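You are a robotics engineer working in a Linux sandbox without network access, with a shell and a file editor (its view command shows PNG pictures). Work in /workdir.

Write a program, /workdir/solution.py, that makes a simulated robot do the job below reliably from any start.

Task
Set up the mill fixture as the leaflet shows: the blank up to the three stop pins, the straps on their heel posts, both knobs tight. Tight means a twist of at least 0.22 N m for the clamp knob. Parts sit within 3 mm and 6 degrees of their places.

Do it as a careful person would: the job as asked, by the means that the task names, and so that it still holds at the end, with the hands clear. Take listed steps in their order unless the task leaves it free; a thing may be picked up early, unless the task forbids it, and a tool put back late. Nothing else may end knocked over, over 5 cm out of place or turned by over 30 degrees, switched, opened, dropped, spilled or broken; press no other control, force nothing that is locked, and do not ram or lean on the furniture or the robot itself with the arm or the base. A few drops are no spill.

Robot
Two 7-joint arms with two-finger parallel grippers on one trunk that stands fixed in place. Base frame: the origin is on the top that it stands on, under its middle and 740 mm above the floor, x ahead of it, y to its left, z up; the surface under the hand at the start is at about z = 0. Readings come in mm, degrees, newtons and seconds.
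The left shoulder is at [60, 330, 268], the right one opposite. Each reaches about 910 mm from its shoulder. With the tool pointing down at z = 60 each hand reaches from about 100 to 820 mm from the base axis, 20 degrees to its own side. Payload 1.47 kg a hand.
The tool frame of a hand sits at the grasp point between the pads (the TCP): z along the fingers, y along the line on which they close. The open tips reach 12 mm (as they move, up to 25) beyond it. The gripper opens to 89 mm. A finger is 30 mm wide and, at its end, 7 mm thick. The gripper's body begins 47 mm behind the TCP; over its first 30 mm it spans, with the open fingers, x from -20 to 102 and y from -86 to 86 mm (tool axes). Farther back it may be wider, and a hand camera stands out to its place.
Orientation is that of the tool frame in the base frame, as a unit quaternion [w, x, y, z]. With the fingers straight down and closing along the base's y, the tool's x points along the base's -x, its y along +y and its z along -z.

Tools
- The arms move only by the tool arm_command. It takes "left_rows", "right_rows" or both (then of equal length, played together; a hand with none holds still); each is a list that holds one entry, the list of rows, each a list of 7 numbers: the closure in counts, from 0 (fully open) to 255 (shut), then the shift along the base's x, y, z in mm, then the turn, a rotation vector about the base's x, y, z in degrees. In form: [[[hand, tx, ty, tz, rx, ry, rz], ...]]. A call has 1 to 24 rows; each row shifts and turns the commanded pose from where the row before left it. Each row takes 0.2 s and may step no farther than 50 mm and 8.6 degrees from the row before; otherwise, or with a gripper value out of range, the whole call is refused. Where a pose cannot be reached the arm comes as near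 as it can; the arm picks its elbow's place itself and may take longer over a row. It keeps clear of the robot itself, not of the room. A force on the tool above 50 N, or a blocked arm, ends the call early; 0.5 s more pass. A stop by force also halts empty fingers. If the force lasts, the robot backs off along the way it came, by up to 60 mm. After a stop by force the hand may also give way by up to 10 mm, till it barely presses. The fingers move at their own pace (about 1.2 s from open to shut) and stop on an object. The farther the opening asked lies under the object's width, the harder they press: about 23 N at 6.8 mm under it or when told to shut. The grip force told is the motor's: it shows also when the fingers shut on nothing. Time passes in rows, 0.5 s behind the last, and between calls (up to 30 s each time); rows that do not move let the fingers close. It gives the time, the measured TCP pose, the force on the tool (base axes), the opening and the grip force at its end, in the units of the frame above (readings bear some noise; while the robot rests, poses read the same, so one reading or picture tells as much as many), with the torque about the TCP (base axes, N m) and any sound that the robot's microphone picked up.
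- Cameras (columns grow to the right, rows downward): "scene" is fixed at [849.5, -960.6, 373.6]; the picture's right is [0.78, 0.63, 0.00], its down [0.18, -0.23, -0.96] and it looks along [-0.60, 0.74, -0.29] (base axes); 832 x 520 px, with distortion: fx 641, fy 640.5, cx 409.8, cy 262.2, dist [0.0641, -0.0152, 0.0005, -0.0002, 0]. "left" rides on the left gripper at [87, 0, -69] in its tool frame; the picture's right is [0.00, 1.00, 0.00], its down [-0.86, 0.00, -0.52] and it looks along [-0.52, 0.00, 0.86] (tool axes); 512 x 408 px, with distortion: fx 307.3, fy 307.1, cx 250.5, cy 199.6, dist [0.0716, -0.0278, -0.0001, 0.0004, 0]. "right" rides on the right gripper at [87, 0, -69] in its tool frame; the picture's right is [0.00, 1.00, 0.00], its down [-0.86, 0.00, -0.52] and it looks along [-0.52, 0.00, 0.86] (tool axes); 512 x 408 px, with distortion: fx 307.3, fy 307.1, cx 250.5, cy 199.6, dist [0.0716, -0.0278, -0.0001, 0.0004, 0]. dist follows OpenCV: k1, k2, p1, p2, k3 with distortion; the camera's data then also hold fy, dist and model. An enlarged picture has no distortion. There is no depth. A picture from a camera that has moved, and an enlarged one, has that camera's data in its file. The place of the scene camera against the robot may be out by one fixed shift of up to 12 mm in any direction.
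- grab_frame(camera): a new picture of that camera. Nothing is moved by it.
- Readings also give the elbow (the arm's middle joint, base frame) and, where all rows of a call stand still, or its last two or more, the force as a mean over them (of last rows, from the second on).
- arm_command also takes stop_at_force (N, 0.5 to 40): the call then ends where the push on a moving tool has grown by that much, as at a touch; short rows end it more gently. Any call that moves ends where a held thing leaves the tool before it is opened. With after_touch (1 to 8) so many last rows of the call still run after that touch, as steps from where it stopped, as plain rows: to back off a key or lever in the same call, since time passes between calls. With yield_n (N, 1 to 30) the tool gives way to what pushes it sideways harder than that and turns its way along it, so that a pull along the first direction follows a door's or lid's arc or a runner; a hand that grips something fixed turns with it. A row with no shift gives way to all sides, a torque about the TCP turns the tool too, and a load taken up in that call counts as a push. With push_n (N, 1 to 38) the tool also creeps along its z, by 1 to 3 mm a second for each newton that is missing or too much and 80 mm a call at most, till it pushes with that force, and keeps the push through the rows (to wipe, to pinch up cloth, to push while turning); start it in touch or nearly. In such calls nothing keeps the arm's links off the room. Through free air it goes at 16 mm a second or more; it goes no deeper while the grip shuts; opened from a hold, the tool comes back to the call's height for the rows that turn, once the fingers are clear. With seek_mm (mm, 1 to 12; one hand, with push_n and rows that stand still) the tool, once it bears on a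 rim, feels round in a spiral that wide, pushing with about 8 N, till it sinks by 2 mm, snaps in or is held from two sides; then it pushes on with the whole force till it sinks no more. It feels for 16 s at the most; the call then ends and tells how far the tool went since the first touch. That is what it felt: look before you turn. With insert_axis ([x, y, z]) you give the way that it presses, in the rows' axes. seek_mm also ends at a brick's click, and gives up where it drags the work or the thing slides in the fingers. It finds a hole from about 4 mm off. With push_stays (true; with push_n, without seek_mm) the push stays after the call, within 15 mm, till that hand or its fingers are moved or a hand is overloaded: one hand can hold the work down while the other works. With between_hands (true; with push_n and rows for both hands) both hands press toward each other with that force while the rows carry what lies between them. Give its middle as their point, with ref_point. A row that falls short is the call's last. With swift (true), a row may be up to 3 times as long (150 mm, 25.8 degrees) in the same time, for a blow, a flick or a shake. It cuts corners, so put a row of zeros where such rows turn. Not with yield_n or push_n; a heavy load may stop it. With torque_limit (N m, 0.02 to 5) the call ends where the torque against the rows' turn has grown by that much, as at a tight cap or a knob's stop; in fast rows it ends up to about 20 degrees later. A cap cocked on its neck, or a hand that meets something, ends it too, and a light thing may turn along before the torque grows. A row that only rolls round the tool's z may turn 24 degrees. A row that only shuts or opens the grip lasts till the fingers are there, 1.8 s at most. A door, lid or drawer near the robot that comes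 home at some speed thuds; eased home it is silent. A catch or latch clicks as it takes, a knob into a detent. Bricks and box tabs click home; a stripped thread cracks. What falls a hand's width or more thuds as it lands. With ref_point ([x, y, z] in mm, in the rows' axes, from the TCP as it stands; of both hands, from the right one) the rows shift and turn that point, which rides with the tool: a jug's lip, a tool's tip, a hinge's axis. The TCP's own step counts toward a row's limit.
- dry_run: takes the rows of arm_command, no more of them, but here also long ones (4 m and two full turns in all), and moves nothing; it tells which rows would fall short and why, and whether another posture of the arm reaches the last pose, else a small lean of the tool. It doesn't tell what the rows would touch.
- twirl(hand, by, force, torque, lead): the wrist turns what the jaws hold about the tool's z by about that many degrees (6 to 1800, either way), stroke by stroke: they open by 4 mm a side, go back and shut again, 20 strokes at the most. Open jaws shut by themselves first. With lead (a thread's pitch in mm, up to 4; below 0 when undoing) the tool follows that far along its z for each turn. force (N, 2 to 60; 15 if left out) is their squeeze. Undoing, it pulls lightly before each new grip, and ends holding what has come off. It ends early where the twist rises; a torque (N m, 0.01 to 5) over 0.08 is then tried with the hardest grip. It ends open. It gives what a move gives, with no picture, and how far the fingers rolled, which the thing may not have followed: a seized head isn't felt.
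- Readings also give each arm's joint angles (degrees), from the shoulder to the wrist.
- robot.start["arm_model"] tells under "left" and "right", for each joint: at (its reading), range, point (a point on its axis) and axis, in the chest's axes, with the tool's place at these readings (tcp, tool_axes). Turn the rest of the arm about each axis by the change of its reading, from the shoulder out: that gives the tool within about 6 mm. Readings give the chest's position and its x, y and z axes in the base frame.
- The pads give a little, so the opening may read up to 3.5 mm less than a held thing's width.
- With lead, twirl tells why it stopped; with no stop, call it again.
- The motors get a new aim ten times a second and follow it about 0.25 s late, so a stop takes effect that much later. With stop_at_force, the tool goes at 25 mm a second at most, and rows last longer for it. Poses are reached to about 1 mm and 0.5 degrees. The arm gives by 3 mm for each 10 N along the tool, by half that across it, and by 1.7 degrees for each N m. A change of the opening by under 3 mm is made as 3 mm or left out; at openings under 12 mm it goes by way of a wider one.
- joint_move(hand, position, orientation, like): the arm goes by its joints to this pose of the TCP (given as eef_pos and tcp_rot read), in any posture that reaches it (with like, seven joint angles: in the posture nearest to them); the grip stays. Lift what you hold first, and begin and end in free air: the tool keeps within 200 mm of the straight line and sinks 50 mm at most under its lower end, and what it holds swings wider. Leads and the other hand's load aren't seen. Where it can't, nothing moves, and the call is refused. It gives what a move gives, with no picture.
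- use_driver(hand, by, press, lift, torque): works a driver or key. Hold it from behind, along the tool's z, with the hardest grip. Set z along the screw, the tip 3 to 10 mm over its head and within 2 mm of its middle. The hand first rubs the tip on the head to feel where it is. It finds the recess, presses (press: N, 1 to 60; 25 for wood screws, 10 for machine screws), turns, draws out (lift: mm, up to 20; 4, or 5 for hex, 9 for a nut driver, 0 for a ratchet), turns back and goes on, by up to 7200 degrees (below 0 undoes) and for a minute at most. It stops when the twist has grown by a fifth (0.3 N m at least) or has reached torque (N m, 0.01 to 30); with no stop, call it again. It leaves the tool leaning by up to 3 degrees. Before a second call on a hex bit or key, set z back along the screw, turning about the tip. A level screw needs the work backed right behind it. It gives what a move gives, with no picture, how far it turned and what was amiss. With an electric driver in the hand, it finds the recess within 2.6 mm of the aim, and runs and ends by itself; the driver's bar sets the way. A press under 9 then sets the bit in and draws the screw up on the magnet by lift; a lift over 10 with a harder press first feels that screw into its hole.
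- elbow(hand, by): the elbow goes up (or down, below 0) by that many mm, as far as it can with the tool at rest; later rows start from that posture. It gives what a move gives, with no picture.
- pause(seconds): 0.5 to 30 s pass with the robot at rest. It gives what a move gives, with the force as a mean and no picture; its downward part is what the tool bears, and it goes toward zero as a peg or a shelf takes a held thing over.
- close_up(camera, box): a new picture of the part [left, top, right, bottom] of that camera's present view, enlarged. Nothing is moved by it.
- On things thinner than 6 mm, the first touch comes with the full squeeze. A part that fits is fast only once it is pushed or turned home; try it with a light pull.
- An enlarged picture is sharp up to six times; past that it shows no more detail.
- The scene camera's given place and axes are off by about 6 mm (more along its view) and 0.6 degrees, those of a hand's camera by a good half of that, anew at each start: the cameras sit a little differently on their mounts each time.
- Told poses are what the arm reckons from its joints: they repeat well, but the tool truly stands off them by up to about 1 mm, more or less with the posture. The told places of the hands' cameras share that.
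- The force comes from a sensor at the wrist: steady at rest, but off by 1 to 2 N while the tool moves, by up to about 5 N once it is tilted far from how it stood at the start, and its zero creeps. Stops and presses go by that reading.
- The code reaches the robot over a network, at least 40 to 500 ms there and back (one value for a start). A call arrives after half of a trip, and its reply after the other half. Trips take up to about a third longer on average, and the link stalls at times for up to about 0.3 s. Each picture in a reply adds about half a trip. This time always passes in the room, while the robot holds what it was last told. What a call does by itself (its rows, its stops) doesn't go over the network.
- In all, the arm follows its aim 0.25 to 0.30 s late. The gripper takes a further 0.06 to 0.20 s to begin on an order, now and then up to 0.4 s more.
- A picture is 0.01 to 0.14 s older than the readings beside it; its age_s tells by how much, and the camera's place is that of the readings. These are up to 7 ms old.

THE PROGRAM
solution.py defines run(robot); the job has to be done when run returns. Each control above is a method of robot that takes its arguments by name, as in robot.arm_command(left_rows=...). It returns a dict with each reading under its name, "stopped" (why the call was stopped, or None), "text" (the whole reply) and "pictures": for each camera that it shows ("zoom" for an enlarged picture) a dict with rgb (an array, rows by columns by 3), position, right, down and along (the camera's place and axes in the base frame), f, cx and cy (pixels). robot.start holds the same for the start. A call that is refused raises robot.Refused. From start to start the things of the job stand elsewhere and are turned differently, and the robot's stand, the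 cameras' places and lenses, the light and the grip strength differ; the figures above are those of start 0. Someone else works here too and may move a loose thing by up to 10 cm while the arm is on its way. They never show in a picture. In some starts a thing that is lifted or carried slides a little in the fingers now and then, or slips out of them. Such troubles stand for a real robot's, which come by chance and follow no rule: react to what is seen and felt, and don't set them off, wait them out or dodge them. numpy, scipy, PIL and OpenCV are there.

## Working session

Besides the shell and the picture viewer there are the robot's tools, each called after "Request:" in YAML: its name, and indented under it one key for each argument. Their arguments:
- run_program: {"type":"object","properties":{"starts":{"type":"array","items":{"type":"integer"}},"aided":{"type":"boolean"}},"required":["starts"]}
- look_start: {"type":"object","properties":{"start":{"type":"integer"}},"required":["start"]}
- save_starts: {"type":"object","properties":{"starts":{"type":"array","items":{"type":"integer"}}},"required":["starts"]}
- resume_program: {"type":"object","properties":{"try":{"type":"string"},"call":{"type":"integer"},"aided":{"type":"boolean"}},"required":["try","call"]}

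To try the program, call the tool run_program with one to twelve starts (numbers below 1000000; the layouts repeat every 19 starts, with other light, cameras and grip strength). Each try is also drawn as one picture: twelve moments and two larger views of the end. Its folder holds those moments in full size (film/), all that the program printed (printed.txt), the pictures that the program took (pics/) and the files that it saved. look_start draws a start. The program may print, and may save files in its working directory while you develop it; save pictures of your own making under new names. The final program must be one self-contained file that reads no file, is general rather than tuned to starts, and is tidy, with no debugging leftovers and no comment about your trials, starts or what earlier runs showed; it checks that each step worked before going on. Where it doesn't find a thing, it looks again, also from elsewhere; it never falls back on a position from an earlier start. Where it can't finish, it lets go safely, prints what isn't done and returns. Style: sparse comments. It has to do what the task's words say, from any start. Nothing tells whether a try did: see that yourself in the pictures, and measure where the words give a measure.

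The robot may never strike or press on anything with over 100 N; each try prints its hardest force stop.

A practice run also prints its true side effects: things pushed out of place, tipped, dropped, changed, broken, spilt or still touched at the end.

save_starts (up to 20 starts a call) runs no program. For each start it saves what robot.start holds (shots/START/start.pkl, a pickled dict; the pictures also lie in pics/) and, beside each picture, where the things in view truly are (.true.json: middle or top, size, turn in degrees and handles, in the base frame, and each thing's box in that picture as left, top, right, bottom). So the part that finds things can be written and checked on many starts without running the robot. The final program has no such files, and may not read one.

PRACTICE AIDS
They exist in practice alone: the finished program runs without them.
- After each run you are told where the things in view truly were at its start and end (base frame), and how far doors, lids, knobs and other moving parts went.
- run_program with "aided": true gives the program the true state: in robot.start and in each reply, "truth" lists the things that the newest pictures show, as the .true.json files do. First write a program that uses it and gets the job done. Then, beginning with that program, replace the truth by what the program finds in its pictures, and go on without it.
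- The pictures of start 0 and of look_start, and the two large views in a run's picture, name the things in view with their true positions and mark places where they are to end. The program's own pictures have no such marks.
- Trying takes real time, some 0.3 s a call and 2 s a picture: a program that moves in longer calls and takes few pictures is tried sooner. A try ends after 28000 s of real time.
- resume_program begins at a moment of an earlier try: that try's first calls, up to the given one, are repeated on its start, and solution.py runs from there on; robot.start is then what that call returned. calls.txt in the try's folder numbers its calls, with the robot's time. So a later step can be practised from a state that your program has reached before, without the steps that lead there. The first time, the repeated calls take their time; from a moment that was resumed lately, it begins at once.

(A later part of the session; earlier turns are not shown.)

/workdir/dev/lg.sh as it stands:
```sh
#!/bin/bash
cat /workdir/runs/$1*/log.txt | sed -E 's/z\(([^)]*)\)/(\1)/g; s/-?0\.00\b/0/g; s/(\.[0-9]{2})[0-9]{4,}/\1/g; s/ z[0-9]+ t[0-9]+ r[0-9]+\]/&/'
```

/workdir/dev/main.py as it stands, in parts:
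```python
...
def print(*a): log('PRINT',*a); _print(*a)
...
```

```bash
cd /workdir; ls runs | tail -14; for s in 62; do dev/lg.sh 024_start$s | grep -vE "locate|plate |regard|text twirl" | cut -c1-220 | tail -90; done
```

```text
022_start33
022_start36
023_start38
023_start40
023_start41
023_start44
023_start45
023_start52
024_start57
024_start58
024_start61
024_start62
024_start65
024_start66
[460 z147 t799 r961] offset strap 2 <0.1 -0.2 -0.6 y0.3 (0.01 0 1.00)> 0.86
[461 z147 t801 r962] fill strap 2 -> None
[462 z148 t801 r963] offset blank <-0.9 0.5 0.0 y-0.1 (0 0 1.00)> 0.86
[462 z148 t801 r963] fill blank -> None
[466 z149 t807 r969] refit knob<507.4 -519.3 0.0 y40.6 (0 0 1.00)> moved 0.3 True
[468 z150 t812 r974] refit knob<507.3 -519.2 0.0 y40.4 (0 0 1.00)> moved 0.1 True
[478 z151 t827 r987] take st0<507.2 -519.5 32.3 y-31.7 (0 0 -1.00)> st0<461.2 -264.8 94.6 y26.9 (0 0 -1.00)> -> None
[479 z151 t829 r989] DROP <392.4 -381.3 119.9 y66.5 (0.37 -0.06 0.93)>
[483 z151 t836 r995] PRINT knob 1: the knob is not in the fingers
[488 z153 t841 r1003] identify View knob [ 418.2 -401.    11.5] 20.91 -> (<410.9 -388.7 16.1 y119.8 (0.50 -0.87 0)>, 0.54)
[495 z156 t851 r1014] identify View knob [ 420.7 -409.2   11.5] 20.91 -> (<410.5 -388.9 16.1 y119.7 (0.50 -0.87 0)>, 0.62)
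[495 z156 t851 r1014] search (knob) [ 461.3 -264.1  123.6] -> None
[499 z157 t859 r1021] refit knob<413.1 -99.9 0.0 y42.8 (0 0 1.00)> moved 1.4 True
[501 z158 t864 r1026] refit knob<413.3 -99.8 0.0 y42.7 (0 0 1.00)> moved 0.2 True
[511 z159 t880 r1040] take st8<412.7 -101.2 32.3 y42.8 (0 0 -1.00)> st18<461.2 -264.8 94.6 y-117.1 (0 0 -1.00)> -> None
[512 z159 t883 r1043] DROP <409.9 -222.0 119.0 y-63.7 (0.14 0.04 0.99)>
[516 z159 t890 r1050] PRINT knob 1: the knob is not in the fingers
[521 z161 t895 r1058] identify View knob [ 378.3 -208.3   11.5] 20.91 -> (<395.8 -225.6 27.4 y-60.1 (-0.43 0.74 0.52)>, 0)
[525 z163 t901 r1065] identify View knob [ 405.5 -184.7   11.5] 20.91 -> (<413.5 -227.2 27.4 y-60.4 (-0.42 0.75 0.52)>, 0)
[530 z165 t910 r1075] identify View knob [ 438.9 -228.5   11.5] 20.91 -> (<421.3 -237.9 27.4 y-65.7 (-0.35 0.78 0.52)>, 0)
[534 z167 t918 r1083] identify View knob [ 405.2 -208.4   11.5] 20.91 -> (<397.5 -239.6 35.4 y-79.5 (-0.18 0.98 0)>, 0.23)
[538 z169 t923 r1091] identify View knob [ 378.2 -209.2   11.5] 20.91 -> (<395.9 -225.3 27.4 y-60.2 (-0.43 0.74 0.52)>, 0)
[556 z174 t958 r1123]   posture right [-44.   3.  11. 100.   8.  75. -78.] like [-31.   3.  -2. 100.   8.  75. -78.] from [-56, -14, -4, 114, 13, 103, -149] other [30, -12, -1, 113, 13, 104, -151]
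[600 z186 t1028 r1195] identify View knob [ 420.6 -251.3   11.5] 20.91 -> (<414.7 -222.6 35.4 y29.4 (-0.87 -0.49 0)>, 0)
[604 z188 t1035 r1203] identify View knob [ 404.7 -208.1   11.5] 20.91 -> (<399.6 -239.6 35.4 y-84.1 (-0.10 0.99 0)>, 0)
[626 z196 t1073 r1238] identify View knob [ 377.2 -234.6   11.5] 20.91 -> (<393.4 -237.1 27.4 y44.9 (-0.61 -0.60 0.52)>, 0.37)
[635 z199 t1089 r1255] identify View knob [ 428.  -208.7   11.5] 20.91 -> (<408.9 -240.4 35.4 y-84.8 (-0.09 1.00 0)>, 0)
[678 z210 t1168 r1331] identify View knob [ 505.5 -888.2   11.5] 20.91 -> (<509.9 -887.7 8.1 y53.4 (-0.51 -0.69 0.52)>, 0.16)
[681 z211 t1173 r1335] search (knob) [ 461.6 -264.3  123.6] -> None
[688 z212 t1188 r1350] refit knob<410.8 -388.9 16.1 y119.8 (0.50 -0.87 0)> moved 0.3 True
[690 z213 t1193 r1355] refit knob<410.8 -389.0 16.1 y119.9 (0.50 -0.87 0)> moved 0.1 True
[700 z214 t1210 r1373] take st18<426.1 -416.2 27.3 y119.7 (-0.43 0.75 -0.50)> st0<154.7 -84.3 31.0 y72.0 (-0.15 -0.48 -0.87)> -> None
[708 z215 t1223 r1391] REFUSED joint_move it found no way there; nothing moved [ 286. -111.  160.] [  11.  -14.   -5.  159. -115.  -38. -144.] from [[0, -50, 0, 132, 0, 98, 0], [30, -14, -1, 151, -72, 6, -90]]
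[715 z216 t1236 r1408] press <151.2 -95.0 -0.5 y-72.0 (0 0 1.00)> 0 -> -1.10
[716 z216 t1237 r1409] set_down arr(5, 4, 4) -> None
[717 z216 t1239 r1410]   text arm_command left_gripper_width: 76.3 | right_gripper_width: 45.0 | right hand out of reach, approached as far as the arm can: row 2 (row 2: the arm would meet the robot's body; short by 13.0
[718 z216 t1240 r1412]   text arm_command left_gripper_width: 76.3 | right_gripper_width: 45.0 | right hand out of reach, approached as far as the arm can: row 1 (row 1: the arm would meet the robot's body; short by 16.0
[723 z218 t1246 r1421] identify View knob [ 378.9 -209.6   11.5] 20.91 -> (<398.7 -226.0 35.4 y-49.1 (-0.65 0.76 0)>, 0)
[724 z218 t1249 r1423]   text arm_command left_gripper_width: 76.3 | right_gripper_width: 45.0 | right hand out of reach, approached as far as the arm can: row 1 (row 1: the arm would meet the robot's body; short by 16.0
[736 z220 t1292 r1480] identify View knob [ 406.2 -183.3   11.5] 20.91 -> (<413.6 -227.3 27.4 y-60.5 (-0.42 0.75 0.52)>, 0)
[741 z222 t1300 r1490] identify View knob [ 403.5 -237.3   11.5] 20.91 -> (<406.9 -239.2 27.4 y-62.0 (-0.40 0.76 0.52)>, 0)
[752 z225 t1320 r1511] identify View knob [ 402.9 -209.6   11.5] 20.91 -> (<395.5 -240.3 35.4 y-81.0 (-0.16 0.99 0)>, 0.22)
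[756 z227 t1327 r1520] identify View knob [153.8 -10.8  11.5] 20.91 -> (<154.3 -26.9 8.1 y-101.5 (0.17 0.84 0.52)>, 0.37)
[764 z230 t1339 r1534] identify View knob [155.3 -15.6  11.5] 20.91 -> (<153.3 -27.0 8.1 y-100.6 (0.16 0.84 0.52)>, 0.49)
[776 z234 t1359 r1554] identify View knob [158.  -12.7  11.5] 20.91 -> (<154.5 -27.5 8.1 y-101.0 (0.16 0.84 0.52)>, 0.34)
[783 z237 t1371 r1568] identify View knob [155.8 -17.3  11.5] 20.91 -> (<153.7 -27.6 8.1 y-100.5 (0.16 0.84 0.52)>, 0.50)
[806 z244 t1408 r1604] identify View knob [157.6 -16.5  11.5] 20.91 -> (<153.8 -27.9 8.1 y-101.8 (0.18 0.84 0.52)>, 0.40)
[813 z247 t1427 r1622] identify View knob [155.9 -16.5  11.5] 20.91 -> (<153.6 -28.1 8.1 y-100.9 (0.16 0.84 0.52)>, 0.50)
[820 z250 t1438 r1633] identify View knob [154.5 -14.8  11.5] 20.91 -> (<154.0 -27.3 8.1 y-99.1 (0.14 0.85 0.52)>, 0.48)
[821 z251 t1438 r1635] identify View knob [ 420.3 -251.1   11.5] 20.91 -> (<413.9 -221.2 35.4 y29.4 (-0.87 -0.49 0)>, 0)
[825 z253 t1446 r1642] identify View knob [ 404.6 -208.3   11.5] 20.91 -> (<397.3 -239.9 35.4 y-81.5 (-0.15 0.99 0)>, 0.20)
[838 z258 t1469 r1665] identify View knob [156.5 -16.6  11.5] 20.91 -> (<154.3 -28.4 8.1 y-100.4 (0.15 0.84 0.52)>, 0.38)
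[842 z260 t1474 r1670] identify View knob [152.7 -18.2  11.5] 20.91 -> (<153.4 -27.7 8.1 y-100.1 (0.15 0.84 0.52)>, 0.47)
[849 z263 t1486 r1682] identify View knob [ 378.4 -234.8   11.5] 20.91 -> (<393.4 -237.1 27.4 y44.8 (-0.61 -0.60 0.52)>, 0.37)
[858 z266 t1500 r1697] identify View knob [ 428.1 -208.8   11.5] 20.91 -> (<408.4 -240.2 35.4 y-82.6 (-0.13 0.99 0)>, 0)
[885 z273 t1543 r1742] identify View knob [156.  -17.3  11.5] 20.91 -> (<153.6 -27.9 8.1 y-101.4 (0.17 0.84 0.52)>, 0.46)
[893 z276 t1561 r1760] identify View knob [ 404.  -236.    11.5] 20.91 -> (<410.2 -239.2 16.1 y31.5 (-0.85 -0.52 0)>, 0)
[894 z277 t1561 r1762] identify View knob [152.8 -11.3  11.5] 20.91 -> (<153.9 -27.1 8.1 y-103.0 (0.19 0.84 0.52)>, 0.38)
[900 z279 t1576 r1775] identify View knob [157.2 -13.   11.5] 20.91 -> (<154.5 -27.3 8.1 y-100.6 (0.16 0.84 0.52)>, 0.35)
[911 z282 t1595 r1792] search (knob) [ 461.6 -264.3  123.6] -> None
[917 z283 t1607 r1802] refit knob<151.3 -95.0 -0.5 y-72.1 (0 0 1.00)> moved 0.0 False
[917 z283 t1607 r1802] take st33<151.4 -94.9 31.8 y-0.1 (0 0 -1.00)> st34<461.2 -264.8 94.6 y98.8 (0 0 -1.00)> TROUBLE the knob is no longer there
[917 z283 t1607 r1802] PRINT knob 1: the knob is no longer there
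[922 z285 t1616 r1813] identify View knob [158.2 -13.4  11.5] 20.91 -> (<154.5 -27.5 8.1 y-100.5 (0.16 0.84 0.52)>, 0.35)
[926 z287 t1620 r1820] identify View knob [ 427.1 -235.7   11.5] 20.91 -> (<423.5 -232.2 35.4 y-143.9 (0.81 0.59 0)>, 0)
[927 z288 t1620 r1823] identify View knob [154.9 -12.6  11.5] 20.91 -> (<153.9 -26.7 8.1 y-102.1 (0.18 0.84 0.52)>, 0.35)
[931 z290 t1630 r1831] identify View knob [157.1 -17.6  11.5] 20.91 -> (<153.6 -28.1 8.1 y-100.9 (0.16 0.84 0.52)>, 0.45)
[936 z292 t1639 r1842] identify View knob [154.5 -13.9  11.5] 20.91 -> (<154.5 -26.2 8.1 y-98.8 (0.13 0.85 0.52)>, 0.48)
[940 z294 t1645 r1851] identify View knob [154.3 -11.3  11.5] 20.91 -> (<154.8 -27.1 8.1 y-100.9 (0.16 0.84 0.52)>, 0.35)
[942 z294 t1652 r1856]   posture right [ -26.    1.  -21.   99.   19.  100. -138.] like [ -47.    1.    0.   99.   19.  100. -137.] from [-8, -5, -1, 106, 16, 102, -144] other [30, -50, 0, 132, 0, 98, 0]
[951 z298 t1664 r1872] identify View knob [155.1 -16.3  11.5] 20.91 -> (<153.6 -27.0 8.1 y-100.4 (0.15 0.84 0.52)>, 0.49)
[958 z301 t1675 r1885] identify View knob [156.6 -15.1  11.5] 20.91 -> (<154.1 -28.0 8.1 y-100.8 (0.16 0.84 0.52)>, 0.43)
[962 z303 t1681 r1893] identify View knob [153.6 -11.1  11.5] 20.91 -> (<153.9 -26.8 8.1 y-102.8 (0.19 0.84 0.52)>, 0.37)
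[970 z306 t1695 r1909] identify View knob [157.9 -11.1  11.5] 20.91 -> (<155.0 -27.1 8.1 y-100.4 (0.15 0.84 0.52)>, 0.37)
[981 z309 t1713 r1929] identify View knob [156.4 -18.3  11.5] 20.91 -> (<153.7 -27.8 8.1 y-100.8 (0.16 0.84 0.52)>, 0.49)
[999 z314 t1742 r1960] identify View knob [155.6 -18.3  11.5] 20.91 -> (<153.5 -27.8 8.1 y-101.0 (0.16 0.84 0.52)>, 0.50)
[1006 z317 t1753 r1974] identify View knob [154.2 -14.7  11.5] 20.91 -> (<154.3 -27.2 8.1 y-99.0 (0.13 0.85 0.52)>, 0.48)
[1007 z318 t1753 r1976] identify View knob [ 420.3 -250.8   11.5] 20.91 -> (<400.0 -220.9 27.4 y72.6 (-0.26 -0.82 0.52)>, 0.06)
[1018 z322 t1774 r1997] identify View knob [ 403.7 -236.3   11.5] 20.91 -> (<409.9 -239.1 16.1 y31.8 (-0.85 -0.53 0)>, 0)
[1019 z323 t1774 r2000] identify View knob [153.6 -12.5  11.5] 20.91 -> (<153.7 -27.3 8.1 y-102.6 (0.19 0.84 0.52)>, 0.36)
[1027 z326 t1790 r2015] identify View knob [157.7 -16.1  11.5] 20.91 -> (<154.2 -28.1 8.1 y-100.5 (0.16 0.84 0.52)>, 0.39)
[1037 z330 t1804 r2033] identify View knob [153.8 -18.1  11.5] 20.91 -> (<153.7 -27.5 8.1 y-100.0 (0.15 0.84 0.52)>, 0.48)
[1044 z333 t1814 r2044] identify View knob [154.5 -12.8  11.5] 20.91 -> (<153.9 -27.6 8.1 y-102.2 (0.18 0.84 0.52)>, 0.33)
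[1045 z334 t1814 r2048] identify View knob [ 431.8 -225.8   11.5] 20.91 -> (<427.2 -237.1 35.4 y-146.2 (0.83 0.56 0)>, 0)
[1064 z340 t1853 r2086] identify View knob [157.2 -11.7  11.5] 20.91 -> (<154.4 -27.2 8.1 y-100.6 (0.16 0.84 0.52)>, 0.34)
[1083 z344 t1885 r2117] identify View knob [156.7 -18.9  11.5] 20.91 -> (<153.9 -27.8 8.1 y-100.8 (0.16 0.84 0.52)>, 0.46)
[1087 z346 t1893 r2127] identify View knob [ 402.8 -236.7   11.5] 20.91 -> (<406.5 -238.6 27.4 y-61.7 (-0.41 0.75 0.52)>, 0)
[1094 z348 t1905 r2137] search (knob) [151.3 -94.9  11. ] -> None
[1094 z348 t1905 r2137] PRINT no knob was found
[1094 z348 t1905 r2137] PRINT Not done: knob 1, knob 2, height puck
```

```bash
cd /workdir; cat dev/offline.py dev/simplan.py dev/show.py dev/quick.py dev/load.py dev/ed.py; ls runs/024_start62 runs/024_start62/film
```

```text
import sys,json,glob,pickle,time; sys.path.insert(0,'/workdir/dev')
import load; exec(load.source())
np.set_printoptions(precision=1,suppress=True,linewidth=170)
def pic(f):
    p=json.load(open(f[:-4]+'.json')); p['rgb']=cv2.imread(f)[:,:,::-1]; return p
def zooms(d): return sorted(glob.glob(d+'/pics/*_zoom.png'),key=lambda f:int(f.split('/')[-1].split('_')[0]))
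def mont(ims,cols,out='/workdir/tmp/m.png',scale=1):
    h=max(i.shape[0] for i in ims); w=max(i.shape[1] for i in ims)
    M=np.zeros((-(-len(ims)//cols)*h,cols*w,3),np.uint8)
    for k,i in enumerate(ims):
        if i.ndim==2: i=np.dstack([i]*3)
        M[k//cols*h:k//cols*h+i.shape[0],k%cols*w:k%cols*w+i.shape[1]]=np.clip(i,0,255)[:,:,::-1]
    if scale!=1: M=cv2.resize(M,None,fx=scale,fy=scale,interpolation=cv2.INTER_AREA)
    cv2.imwrite(out,M)
def label(im,t,p=(4,16),c=(255,0,255),s=.5):
    cv2.putText(im,str(t),(int(p[0]),int(p[1])),0,s,c,1); return im
def dots(im,uv,c=(0,255,0),r=1):
    for u in np.reshape(uv,(-1,2)): cv2.circle(im,(int(round(np.clip(u[0],-1e4,1e4))),int(round(np.clip(u[1],-1e4,1e4)))),r,c,-1)
    return im
def truth(i):
    seen={}
    for c in ('scene','left','right'):
        for t in json.load(open(f'/workdir/shots/{i%19}/pics/000_{c}.true.json'))['things']: seen[(t['name'],tuple(t['centre']))]=t
    return list(seen.values())
def overlay(view,shape,T,c=(0,255,0),im=None,n=200,r=0):
    im=np.ascontiguousarray(view.rgb.astype(np.uint8)) if im is None else im
    p,nn=shape.edges(T,view,n)
    return dots(im,view.project(apply(T,p)),c,r)
class R_: pass
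def mk(d):
    k=int(d.split('start')[1]); r=R_(); r.start=pickle.load(open(f'/workdir/shots/{k%19}/start.pkl','rb'))
    b=Bench(r); b.plate,b.leaflet,le,parts=pickle.load(open(d+'/bench.pkl','rb'))
    b.parts=[Part(KIND[n],T) for n,T in parts if norm(T[:2,3])>40]; return k,b
# offline kinematic stand-in for the robot: tests planning and routing only
exec(open('/workdir/dev/offline.py').read()); exec(open('/workdir/dev/hooks.py').read())
NAMES={'stop pin':'pin','heel post':'post','aluminium blank':'blank','strap clamp':'strap','height puck':'puck','clamp knob':'knob','pin rack':'rack'}
class Fake:
    class Refused(Exception): pass
    def __init__(s,k):
        s.start=pickle.load(open(f'/workdir/shots/{k%19}/start.pkl','rb')); s.q={a:PARK.copy() for a in ('left','right')}; s.w={a:OPEN for a in s.q}
        s.ch={a:Chain(s.start['arm_model'][a],np.array(s.start['chest position'],float)) for a in s.q}; s.start.update(s.reply()); s.worst=(99,''); s.n=0; s.swing=0
    def reply(s,text=''):
        r={'stopped':None,'text':text}
        for a in s.q:
            T=s.ch[a].forward(s.q[a])[0][0]
            r.update({a+'_eef_pos':T[:3,3],a+'_tcp_rot':np.roll(Rotation.from_matrix(T[:3,:3]).as_quat(),1),a+'_joint angles':s.q[a].copy(),a+'_gripper_width':s.w[a],a+'_wrist_force':np.zeros(3),a+'_moment':np.zeros(3)})
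        return r
    def check(s,a,q,what):
        b=s.bench; arm=b.arms[a=='right']; o=b.other(arm); o.width=s.w[o.side]; balls=hand_balls(s.w[a])
        g=s.ch[a].gaps(q,balls[balls[:,3]>10],b.furniture()[:-3]+o.solids)
        if g.min()<s.worst[0]: s.worst=(round(g.min()),what,int(g.min(0).argmin()))
    def joint_move(s,hand,like,**k):
        s.check(hand,np.linspace(s.q[hand],like,12),'joint'); s.swing+=np.abs(s.q[hand]-like)[:6].max(); s.q[hand]=np.array(like); s.n+=1; return s.reply()
    def pause(s,**k): return s.reply()
    def arm_command(s,**k):
        a='left' if 'left_rows' in k else 'right'; rows=np.array(k[a+'_rows'][0]); s.w[a]=OPEN-rows[-1,0]*.3495 if rows[-1,0]<250 else s.job.transfer.width
        if np.abs(rows[:,1:]).max()>0:
            T=s.ch[a].forward(s.q[a])[0][0]; d=rows[:,1:].sum(0); G=pose(T[:3,3]+d[:3],Rotation.from_rotvec(d[3:],degrees=True).as_matrix()@T[:3,:3])
            q,ok=s.ch[a].solve(G[None],s.q[a][None],12); s.check(a,q,'line'); s.q[a]=q[0]
        return s.reply()
def layout(k):
    d=sorted(x for x in glob.glob('/workdir/runs/*/bench.pkl') if int(x.split('start')[1].split('/')[0].split('_')[0])%19==k%19)[-1]
    P,L,le,parts=pickle.load(open(d,'rb')); parts=[Part(KIND[n],T) for n,T in parts if norm(T[:2,3])>40]
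    for p in parts:
        if abs(lowest(p.kind,p.T))<4: p.T=raised(p.T,-lowest(p.kind,p.T) if not upright(p.T) else -p.T[2,3])
    for t in truth(k):
        n=NAMES.get(t['name'])
        if n and sum(p.kind.name==n for p in parts)<KIND[n].count and all(norm(p.middle[:2]-t['centre'][:2])>20 for p in parts if p.kind.name==n): parts.append(Part(KIND[n],flat(*t['centre'][:2],t['yaw'],9 if n in('pin','post') and t['centre'][2]>23.5 else 0)))
    return P,L,parts
def sight(s,tool): return tool
Transfer.sight=sight; Transfer.regard=lambda s,resting=False:(s.check_grip(),0)[1]
Arm.look=lambda s,*a,**k:None; Bench.refit_plate=lambda s,*a:None; Job.offset=lambda s,a,p:np.zeros(3); Arm.twirl=lambda s,*a:True
Arm.hone=lambda s,g:s.move(g); Transfer.press=lambda s,goal,floor,force=6:(s.arm.move(releases(goal[None],s.grasp,floor)[0]),s.check_grip(),0)[2]
Bench.search=lambda s,*a:None
def shake(b,rng,share,far=100):
    for p in b.parts:
        if p.kind.pinches and rng.random()<share:
            for _ in range(50):
                T=pose(turn(Z,rng.uniform(0,360))@X*rng.uniform(.5*far,far))@pose(p.middle)@spin(Z,rng.uniform(-20,20))@pose(-p.middle)@p.T
                if nearest(b.things(p)+b.fixed(b.arms[0])+b.arms[0].chain.column,apply(T,p.kind.shape.points)).min()>8: p.T=T; break
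def trial(k,seed,prep=None):
    r=Fake(k); job=r.job=Job(r); b=r.bench=job.bench; b.plate,b.leaflet,b.parts=layout(k); notes=[]
    if prep: prep(b,np.random.default_rng(seed*100+k))
    elif seed: shake(b,np.random.default_rng(seed*100+k),0.7)
    globals()['print']=lambda *a:notes.append(str(a[0])); ch=job.choose
    def choose(kind,places):
        p=ch(kind,places)
        if not p.floor or p.cost>95: notes.append(f'{p.part.kind.name}:{"" if p.floor else "aside"}{p.cost:.0f}')
        return p
    job.choose=choose; t0=time.time()
    for seat in SEATS:
        try: job.fill(seat)
        except Stuck as e:
            loose=[p for p in b.parts if p.kind is seat.kind and not p.seat]
            notes.append(f'STUCK {e} '+' '.join(fmt(p) for p in loose))
            if loose: loose[0].seat=seat; loose[0].T=b.plate@seat.T
    _b.print(k,seed,'t%.0f'%(time.time()-t0),'swing %.0f'%r.swing,r.worst,'; '.join(dict.fromkeys(notes)),flush=True); return job
if __name__=='__main__' and len(sys.argv)>2:
    for seed in eval(sys.argv[2]):
        for k in eval(sys.argv[1]): trial(k,seed)
exec(open('/workdir/dev/offline.py').read())
z=zooms(sys.argv[1]); idx=[int(a)-1 for a in sys.argv[3:]]
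mont([label(np.ascontiguousarray(pic(z[i])['rgb']),i+1) for i in idx],int(sys.argv[2]))
import os,glob
def quick(b):
    k=int(os.getcwd().split('start')[-1])
    f=sorted(glob.glob(f'/workdir/runs/*_start{k}/bench.pkl'))[-1]
    for arm in b.arms: arm.shift(max(420 - arm.tool[2, 3], 0) * Z)
    for arm in b.arms + b.arms[:1]:
        arm.travel(PARK, b.furniture() + [TABLE] + b.other(arm).solids)
    b.plate,b.leaflet,le,parts=pickle.load(open(f,'rb'))[:4]
    for a,e in zip(b.arms,le): a.lens_error=e; a.look()
    b.parts=[Part(KIND[n],T) for n,T in parts if norm(T[:2,3])>40]
    for p in b.parts:
        if abs(lowest(p.kind,p.T))<4: p.T=raised(p.T,-lowest(p.kind,p.T) if not upright(p.T) else -p.T[2,3])
def restore(b,done):
    k=int(os.getcwd().split('start')[-1].split('_')[0])
    f=sorted(glob.glob(f'/workdir/runs/*_start{k}/bench.pkl'))[-1]
    b.plate,b.leaflet,le,parts=pickle.load(open(f,'rb'))[:4]
    for a,e in zip(b.arms,le): a.lens_error=e; a.opening=a.width; a.look()
    b.parts=[Part(KIND[n],T) for n,T in parts if norm(T[:2,3])>40]
    for seat,at in zip(SEATS,done):
        p=min([p for p in b.parts if p.kind is seat.kind and not p.seat],key=lambda p:norm(p.middle[:2]-at) if at else 0)
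        p.T=b.plate@seat.T; p.seat=seat
import glob
def source(upto='99'):
    return ''.join(open(f).read() for f in sorted(glob.glob('/workdir/src/*.py')) if f.split('/')[-1][:2]<=upto)
def sub(f,a,b):
    f='/workdir/src/'+f if '/' not in f else f
    s=open(f).read(); assert s.count(a)==1,(f,s.count(a),a); open(f,'w').write(s.replace(a,b))
def between(f,a,b,new):
    f='/workdir/src/'+f if '/' not in f else f
    s=open(f).read(); assert s.count(a)==1,(f,s.count(a),a); i=s.index(a); j=s.index(b,i+1) if b else len(s)
    open(f,'w').write(s[:i]+new+s[j:])
runs/024_start62:
bench.pkl
calls.txt
film
film.png
log.txt
pics
printed.txt
solution.py

runs/024_start62/film:
00_0s.png
01_58s.png
02_110s.png
03_192s.png
04_310s.png
05_474s.png
06_655s.png
07_858s.png
08_1066s.png
09_1314s.png
10_1619s.png
11_1905s.png
```

```bash
cd /workdir; python3 dev/show.py runs/024_start62 3 153 156 161 163 165 167 227 230 283
```

```text
(no output)
```

View /workdir/tmp/m.png

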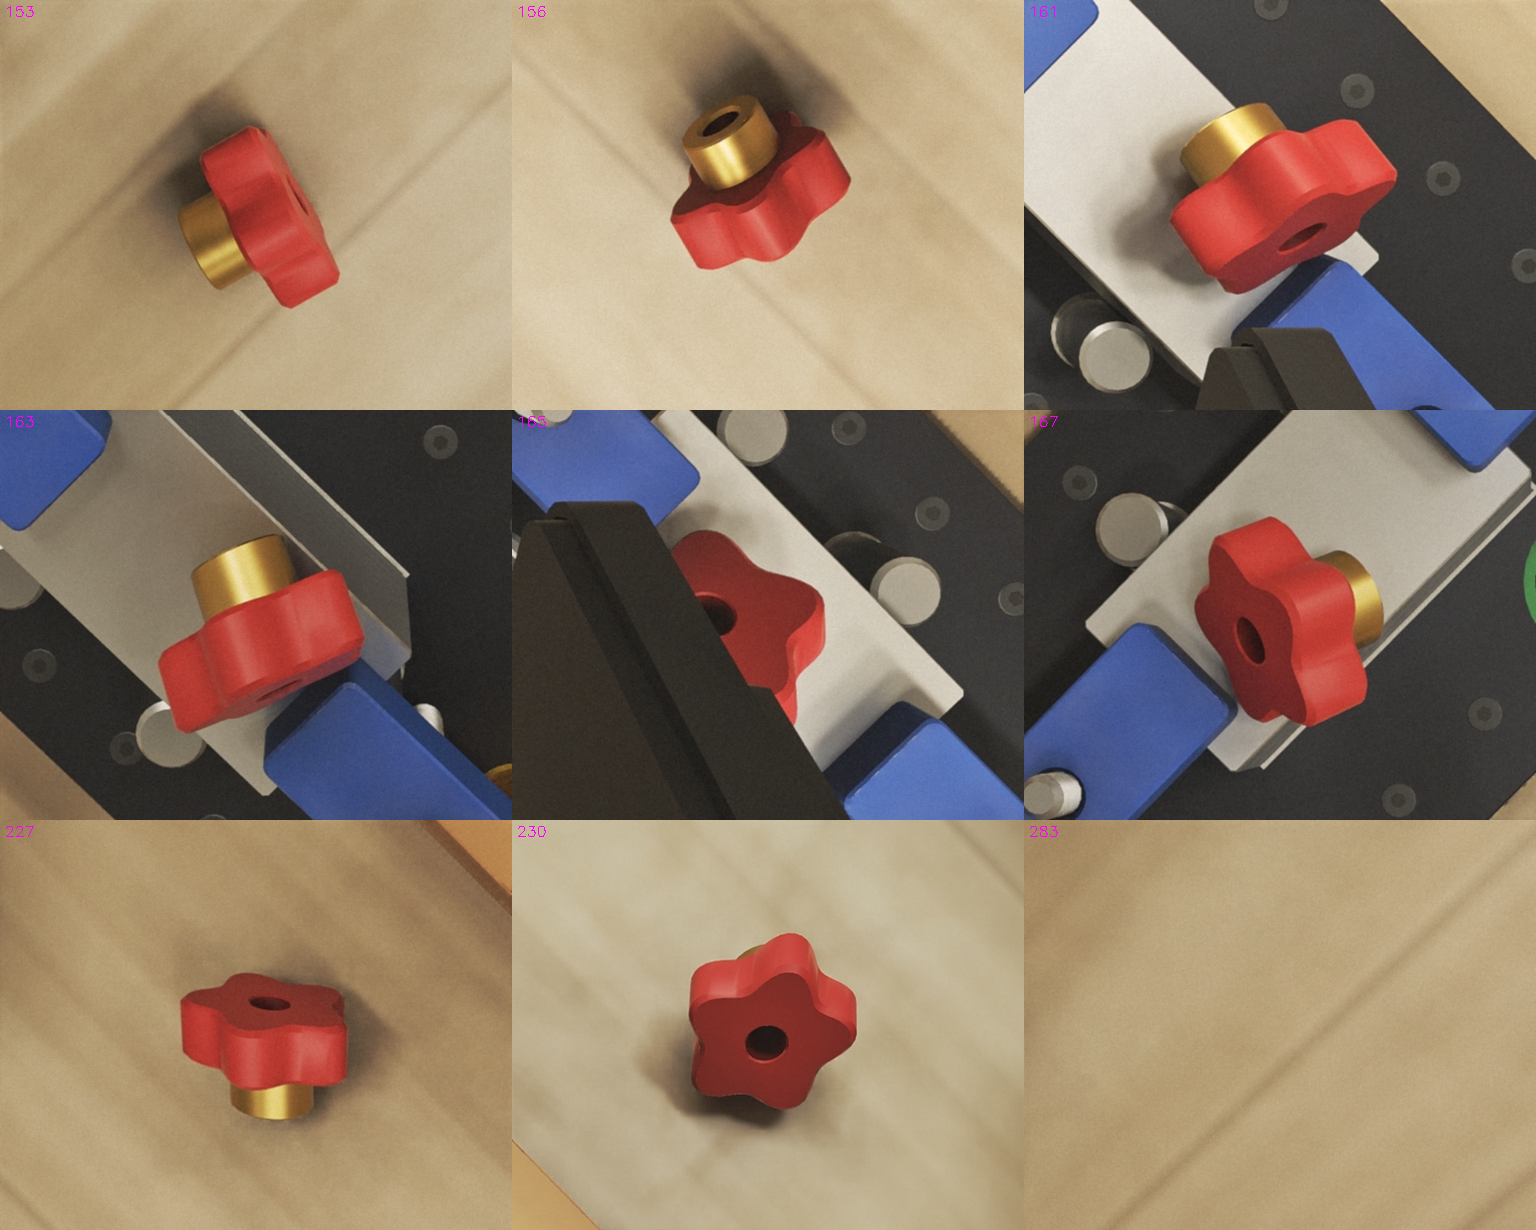

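```bash
cd /workdir; grep -l "left the tool" runs/*/log.txt runs/*/calls.txt 2>/dev/null | head -20; for s in 58 61; do echo == $s; dev/lg.sh 024_start$s | grep -E "left the tool|DROP|PRINT|search|take|set_down|put_aside|sound" | cut -c1-230 | tail -60; done
```

```text
runs/024_start57/log.txt
runs/024_start58/log.txt
runs/024_start61/log.txt
== 58
[110 z58 t147 r220] search (rack, knob, strap, puck, blank, post, pin) -> None
[126 z61 t184 r253] take st0<349.8 544.9 40.5 y30.0 (0 0 -1.00)> st41<377.2 253.7 47.6 y-134.4 (0 0 -1.00)> -> None
[159 z68 t238 r320] take st0<676.0 386.4 41.0 y15.0 (0 0 -1.00)> st15<379.5 215.9 47.5 y-89.4 (0 0 -1.00)> -> None
[192 z75 t287 r372] take st0<650.4 368.3 40.5 y-0.0 (0 0 -1.00)> st14<349.4 184.0 47.8 y0.7 (0 0 -1.00)> -> None
[224 z82 t334 r422] take st1<679.6 271.6 27.9 y-64.2 (0 0 -1.00)> st20<333.4 227.5 46.7 y45.8 (0 0 -1.00)> -> None
[271 z91 t415 r506] take st0<595.6 511.9 42.0 y15.0 (0 0 -1.00)> st16<408.6 285.9 49.1 y45.3 (0 0 -1.00)> -> None
[272 z91 t416 r507] DROP <460.2 410.5 131.1 y8.4 (0.32 0.06 0.95)>
[276 z91 t423 r512] PRINT heel post 1: the post is not in the fingers
[282 z94 t430 r523] search (post) [408.3 286.2 126.7] -> None
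[300 z97 t466 r555] take st0<530.7 230.7 43.5 y45.0 (0.18 0.18 -0.97)> st18<408.4 285.7 50.6 y45.3 (0.18 0.18 -0.97)> -> None
[335 z105 t522 r618] take st0<615.3 545.9 27.5 y40.9 (0 0 -1.00)> st2<278.4 10.3 27.5 y40.9 (0 0 -1.00)> -> None
[336 z105 t524 r620]   stopped joint_move stopped (left hand): the held thing left the tool
[336 z105 t524 r620] set_down arr(1, 4, 4) TROUBLE the post is not in the fingers
[336 z105 t524 r620] PRINT heel post 2: the post is not in the fingers
[341 z107 t532 r630] search (post) [565.2 228.  126.3] -> None
[357 z110 t559 r655] take st0<566.5 253.4 41.9 y-30.0 (0 0 -1.00)> st15<275.4 7.7 40.9 y-60.0 (0 0 -1.00)> -> None
[363 z111 t573 r673] set_down arr(24, 4, 4) -> None
[385 z114 t614 r716] take st30<575.8 219.7 27.5 y-113.1 (0 0 -1.00)> st1<203.5 -67.1 27.5 y-113.1 (0 0 -1.00)> -> None
[393 z115 t630 r736] set_down arr(1, 4, 4) -> None
[418 z118 t674 r780] take st41<201.1 -73.7 31.0 y-113.0 (0.20 0.46 -0.87)> st16<270.0 136.4 47.5 y60.4 (0.43 0.75 -0.50)> -> None
[435 z122 t699 r815] PRINT heel post 2: the post is not home
[436 z122 t701 r818] PRINT the post cannot be taken where it lies
[436 z122 t701 r818] PRINT Not done: heel post 2, strap 1, strap 2, knob 1, knob 2, height puck
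== 61
[95 z48 t133 r179] search (rack, knob, strap, puck, blank, post, pin) -> None
[111 z51 t168 r228] take st0<636.2 246.0 40.5 y-15.0 (0 0 -1.00)> st41<449.3 254.1 47.5 y-134.9 (0 0 -1.00)> -> None
[143 z58 t228 r299]   stopped arm_command stopped in row 4 (right hand): the held thing left the tool
[144 z58 t229 r302] take st1<453.2 108.4 40.5 y90.0 (0 0 -1.00)> st14<450.5 216.9 47.5 y75.1 (0 0 -1.00)> TROUBLE the pin is not in the fingers
[144 z58 t229 r302] PRINT stop pin 2: the pin is not in the fingers
[154 z65 t235 r318] search (pin) [451.6 110.1 119.7] -> None
[174 z68 t274 r352] take st1<451.6 110.4 40.5 y15.0 (0 0 -1.00)> st15<450.5 216.9 47.5 y-89.9 (0 0 -1.00)> -> None
[175 z68 t276 r355]   stopped joint_move stopped (left hand): the held thing left the tool
[175 z68 t276 r355] PRINT stop pin 2: the pin is not in the fingers
[186 z76 t283 r373] search (pin) [455.6 144.6 119.1] -> None
[204 z79 t322 r408] take st18<454.8 133.6 40.5 y-150.0 (0 0 -1.00)> st14<450.5 216.9 47.5 y75.1 (0 0 -1.00)> -> None
[238 z86 t373 r462] take st4<810.3 432.1 42.2 y15.0 (0.25 0.07 -0.97)> st15<420.9 188.0 50.4 y15.0 (0.25 0.07 -0.97)> -> None
[270 z93 t420 r510] take st1<466.0 570.4 26.4 y98.7 (0 0 -1.00)> st20<405.5 228.0 46.7 y44.7 (0 0 -1.00)> -> None
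[271 z93 t421 r511] DROP <403.0 422.5 116.7 y82.2 (0.25 0.08 0.96)>
[275 z93 t427 r516] PRINT blank: the blank is not in the fingers
[280 z95 t432 r523] search (blank) [405.5 227.7 117.9] -> None
[299 z98 t464 r552] take st7<425.5 430.6 23.2 y-24.5 (-0.46 0.21 -0.87)> st21<220.3 -81.9 23.6 y90.0 (0 0.87 -0.50)> -> None
[303 z98 t471 r565] set_down arr(2, 4, 4) TROUBLE the blank cannot be brought to its place
[303 z98 t471 r565] PRINT blank: the blank cannot be brought to its place
[322 z100 t510 r613] set_down arr(24, 4, 4) -> None
[322 z100 t510 r613] put_aside -> None
[336 z103 t533 r636] take st98<209.9 -79.4 23.2 y-178.7 (0.50 0.01 -0.87)> st111<220.3 -81.9 23.6 y89.9 (0 0.87 -0.50)> -> None
[344 z103 t556 r673] set_down arr(2, 4, 4) TROUBLE the blank cannot be brought to its place
[344 z103 t556 r673] PRINT blank: the blank cannot be brought to its place
[353 z104 t578 r698] set_down arr(24, 4, 4) -> None
[353 z104 t578 r698] put_aside -> None
[371 z107 t605 r725] take st144<230.4 -72.8 23.2 y31.1 (-0.43 -0.26 -0.87)> st201<220.3 -81.9 23.6 y89.9 (0 0.87 -0.50)> -> None
[375 z107 t612 r738] set_down arr(2, 4, 4) TROUBLE the blank cannot be brought to its place
[375 z107 t612 r738] PRINT blank: the blank cannot be brought to its place
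[384 z108 t635 r767] set_down arr(24, 4, 4) -> None
[384 z108 t635 r767] put_aside -> None
[401 z111 t660 r792] take st200<220.3 -67.4 23.3 y90.8 (0.01 -0.50 -0.87)> st291<220.3 -81.8 23.6 y89.7 (0 0.86 -0.50)> -> None
[411 z112 t676 r812] set_down arr(2, 4, 4) -> None
[432 z115 t707 r843] take st1<220.3 -79.3 26.4 y0.1 (0 0 -1.00)> st19<405.5 228.0 46.7 y44.7 (0 0 -1.00)> -> None
[478 z123 t789 r930] take st0<335.3 78.9 42.0 y-45.0 (0 0 -1.00)> st16<479.2 285.1 48.9 y45.0 (0 0 -1.00)> -> None
[510 z130 t839 r986] take st1<510.8 144.8 42.0 y120.0 (0 0 -1.00)> st18<352.1 155.8 48.9 y-134.8 (0 0 -1.00)> -> None
[541 z137 t887 r1042] take st2<242.1 53.2 26.9 y-134.9 (0 0 -1.00)> st3<461.6 268.2 71.5 y45.1 (0 0 -1.00)> -> None
[575 z144 t937 r1107] take st9<105.5 88.4 26.9 y170.4 (0 0 -1.00)> st3<352.5 156.8 71.4 y45.1 (0 0 -1.00)> -> None
[611 z152 t993 r1173] take st0<193.7 118.7 32.3 y-47.9 (0 0 -1.00)> st0<369.7 176.5 95.0 y-26.9 (0 0 -1.00)> -> None
[715 z160 t1233 r1427] take st1<305.1 11.8 32.3 y-21.5 (0 0 -1.00)> st0<460.4 266.6 95.0 y9.1 (0 0 -1.00)> -> None
[811 z169 t1523 r1730] take st0<296.7 269.4 43.4 y75.0 (0 0 -1.00)> st33<360.9 224.6 47.3 y135.1 (0 0 -1.00)> -> None
[812 z169 t1525 r1732] DROP <294.1 175.7 122.7 y27.1 (0.09 0.23 0.97)>
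[816 z169 t1531 r1738] PRINT height puck: the puck is not in the fingers
[839 z178 t1561 r1773] search (puck) [360.9 225.9 121.7] -> None
[839 z178 t1561 r1773] PRINT the puck cannot be taken where it lies
[839 z178 t1561 r1773] PRINT Not done: height puck
```

```bash
cd /workdir; for s in 57 65 66; do echo == $s; dev/lg.sh 024_start$s | grep -E "left the tool|DROP|PRINT|search|take|set_down|put_aside|sound" | cut -c1-200 | tail -40; done; for f in runs/02[0-4]*/log.txt; do echo $f $(grep -E "regard" $f | awk '{print}' | python3 -c "
import sys,re
n=0
for l in sys.stdin:
    m=re.findall(r'> ([0-9.]+)',l)
    if len(m)==2 and float(m[1])>float(m[0])+0.12: n+=1
print(n)"); done
```

```text
== 57
[96 z45 t161 r202] search (rack, knob, strap, puck, blank, post, pin) -> None
[113 z48 t211 r268] take st0<189.2 -93.9 40.0 y-75.0 (0 0 -1.00)> st39<382.6 -257.4 47.5 y-44.6 (0 0 -1.00)> -> None
[114 z48 t213 r270] DROP <270.5 -166.0 141.7 y16.1 (0.08 -0.08 0.99)>
[118 z48 t219 r275] PRINT stop pin 1: the pin is not in the fingers
[131 z58 t226 r298] search (pin) [ 382.2 -256.8  119.5] -> None
[152 z61 t288 r358] take st3<116.1 -92.5 42.9 y-165.0 (-0.25 -0.07 -0.97)> st40<383.4 -258.2 50.5 y-44.6 (0.18 -0.18 -0.97)> -> None
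[171 z65 t328 r406]   stopped joint_move stopped (left hand): the held thing left the tool
[171 z65 t328 r406] take st2<71.0 -158.7 41.0 y-150.0 (0 0 -1.00)> st17<418.5 -256.3 47.7 y-14.4 (0 0 -1.00)> TROUBLE the arm found no way to the pin
[171 z65 t328 r406] PRINT stop pin 2: the arm found no way to the pin
[193 z68 t368 r442] take st18<71.0 -158.7 41.0 y-30.0 (0 0 -1.00)> st17<418.5 -256.3 47.7 y-14.4 (0 0 -1.00)> -> None
[230 z75 t444 r518] take st2<279.1 -178.4 27.5 y-54.4 (0 0 -1.00)> st1<327.5 17.5 27.5 y80.6 (0 0 -1.00)> -> None
[236 z76 t458 r531] set_down arr(1, 4, 4) -> None
[256 z79 t493 r563] take st23<329.7 30.6 27.1 y-99.3 (-0.14 -0.85 -0.50)> st16<456.3 -267.6 51.1 y75.2 (-0.13 -0.48 -0.87)> -> None
[288 z86 t556 r631] take st3<237.2 -389.1 30.2 y-128.5 (-0.31 -0.39 -0.87)> st12<410.9 -303.4 50.9 y135.5 (-0.36 0.35 -0.87)> -> None
[321 z92 t625 r711] take st1<398.7 -113.3 42.0 y-0.0 (0 0 -1.00)> st17<350.2 -227.9 49.0 y135.5 (0 0 -1.00)> TROUBLE the post is no longer there
[321 z92 t625 r711] PRINT heel post 1: the post is no longer there
[326 z94 t635 r721] search (post) [ 398.7 -113.3   23. ] -> None
[346 z97 t677 r760] take st0<205.2 -159.3 42.0 y-75.0 (0 0 -1.00)> st18<350.2 -227.9 49.0 y135.5 (0 0 -1.00)> -> None
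[360 z101 t702 r794] PRINT the post cannot be taken where it lies
[360 z101 t702 r794] PRINT Not done: heel post 2, strap 1, strap 2, knob 1, knob 2, height puck
== 65
[99 z51 t158 r211] search (rack, knob, strap, puck, blank, post, pin) -> None
[116 z54 t205 r259] take st0<389.7 337.5 40.5 y-0.0 (0 0 -1.00)> st41<448.7 254.8 47.6 y-135.5 (0 0 -1.00)> -> None
[150 z61 t277 r341] take st1<452.8 66.5 40.0 y75.0 (0 0 -1.00)> st14<448.6 217.3 47.6 y74.3 (0 0 -1.00)> -> None
[185 z68 t341 r408] take st1<635.3 222.1 40.0 y-15.0 (0 0 -1.00)> st14<418.7 186.4 47.5 y0.2 (0 0 -1.00)> -> None
[215 z75 t394 r462] take st0<551.9 427.9 26.4 y-7.4 (0 0 -1.00)> st20<405.5 228.7 46.6 y44.2 (0 0 -1.00)> -> None
[260 z83 t480 r545] take st0<706.9 334.3 42.0 y-0.0 (0 0 -1.00)> st16<479.1 285.5 48.5 y45.3 (0 0 -1.00)> -> None
[261 z83 t482 r547] DROP <641.1 328.2 132.6 y5.8 (0.14 -0.01 0.99)>
[266 z83 t490 r554] PRINT heel post 1: the post is not in the fingers
[275 z87 t503 r570] search (post) [478.5 285.  127.4] -> None
[291 z90 t536 r600] take st2<707.7 549.6 42.0 y15.0 (0 0 -1.00)> st40<479.1 285.5 48.5 y-134.7 (0 0 -1.00)> -> None
[325 z97 t602 r672] take st0<702.5 268.5 27.5 y-26.9 (0 0 -1.00)> st1<220.9 -8.3 27.5 y-26.9 (0 0 -1.00)> -> None
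[333 z98 t620 r692] set_down arr(1, 4, 4) -> None
[352 z101 t655 r723] take st1<227.2 -11.9 31.0 y-26.8 (-0.45 0.23 -0.87)> st13<337.7 138.9 47.5 y59.6 (0.44 0.75 -0.50)> -> None
[391 z108 t725 r799] take st1<151.2 -103.6 26.9 y-11.2 (0 0 -1.00)> st3<460.6 267.7 71.8 y45.3 (0 0 -1.00)> -> None
[392 z108 t727 r803] DROP <354.7 143.9 111.7 y26.4 (0.19 -0.12 0.97)>
[396 z108 t734 r810] PRINT strap 1: the strap is not in the fingers
[409 z114 t754 r835] search (strap) [460.1 268.5 108.6] -> None
[427 z117 t792 r873] take st2<351.2 13.5 29.8 y-57.9 (0.14 -0.22 -0.97)> st3<463.6 270.8 74.7 y45.3 (0.18 0.18 -0.97)> -> None
[458 z124 t846 r939] take st19<421.4 -4.8 19.9 y137.5 (0 0 -1.00)> st4<368.8 173.9 64.3 y-44.7 (0 0 -1.00)> -> None
[492 z132 t909 r1010] take st0<240.5 115.0 32.3 y-26.0 (0 0 -1.00)> st0<370.2 175.3 95.4 y-26.7 (0 0 -1.00)> -> None
[589 z140 t1174 r1282] take st26<186.8 270.2 32.3 y101.6 (0 0 -1.00)> st0<310.8 7.8 31.8 y29.6 (0 0 -1.00)> -> None
[596 z141 t1189 r1302] set_down arr(5, 4, 4) -> None
[616 z144 t1224 r1337] take st0<311.0 8.4 31.8 y-42.6 (-0.01 0 -1.00)> st0<460.2 266.4 95.3 y-26.6 (0 0 -1.00)> -> None
[700 z152 t1518 r1647] take st0<474.7 536.8 42.9 y30.0 (0 0 -1.00)> st32<360.3 226.0 47.8 y-45.5 (0 0 -1.00)> -> None
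[701 z152 t1520 r1649] DROP <479.1 406.6 135.5 y36.6 (-0.10 -0.02 1.00)>
[705 z152 t1529 r1655] PRINT height puck: the puck is not in the fingers
[719 z158 t1547 r1678] search (puck) [360.  225.7 121.7] -> None
[738 z161 t1587 r1718] take st15<584.2 429.4 27.0 y12.2 (0.85 0.18 -0.50)> st0<289.9 -22.5 38.0 y-90.0 (0 0.50 -0.87)> -> None
[747 z162 t1606 r1740] set_down arr(24, 4, 4) -> None
[771 z165 t1656 r1787] take st0<290.2 -7.3 41.9 y59.9 (0 0 -1.00)> st33<360.3 226.1 47.8 y134.5 (0 0 -1.00)> -> None
[789 z170 t1686 r1824] PRINT The fixture is set up.
== 66
[104 z55 t151 r213] search (rack, knob, strap, puck, blank, post, pin) -> None
[120 z58 t188 r260] take st0<476.5 442.8 40.5 y15.0 (0 0 -1.00)> st40<378.1 184.4 47.4 y-134.9 (0 0 -1.00)> -> None
[121 z58 t191 r263] DROP <360.1 272.0 113.5 y-98.3 (0.20 -0.05 0.98)>
[125 z58 t197 r269] PRINT stop pin 1: the pin is not in the fingers
[133 z63 t203 r282] search (pin) [376.8 184.5 119.9] -> None
[150 z66 t241 r321] take st0<683.0 298.0 40.5 y-0.0 (0 0 -1.00)> st73<378.1 184.4 47.4 y45.1 (0 0 -1.00)> -> None
[181 z73 t291 r377] take st0<494.2 359.7 40.5 y-0.0 (0 0 -1.00)> st15<380.3 147.2 47.6 y-90.0 (0 0 -1.00)> -> None
[195 z77 t312 r404] PRINT the pin cannot be taken where it lies
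[195 z77 t312 r404] PRINT Not done: stop pin 3, blank, heel post 1, heel post 2, strap 1, strap 2, knob 1, knob 2, height puck
runs/020_start11/log.txt 0
runs/021_start16/log.txt 0
runs/022_start30/log.txt 0
runs/022_start32/log.txt 1
runs/022_start33/log.txt 1
runs/022_start36/log.txt 2
runs/024_start57/log.txt 0
runs/024_start58/log.txt 3
runs/024_start61/log.txt 4
runs/024_start62/log.txt 2
runs/024_start65/log.txt 1
runs/024_start66/log.txt 0
```

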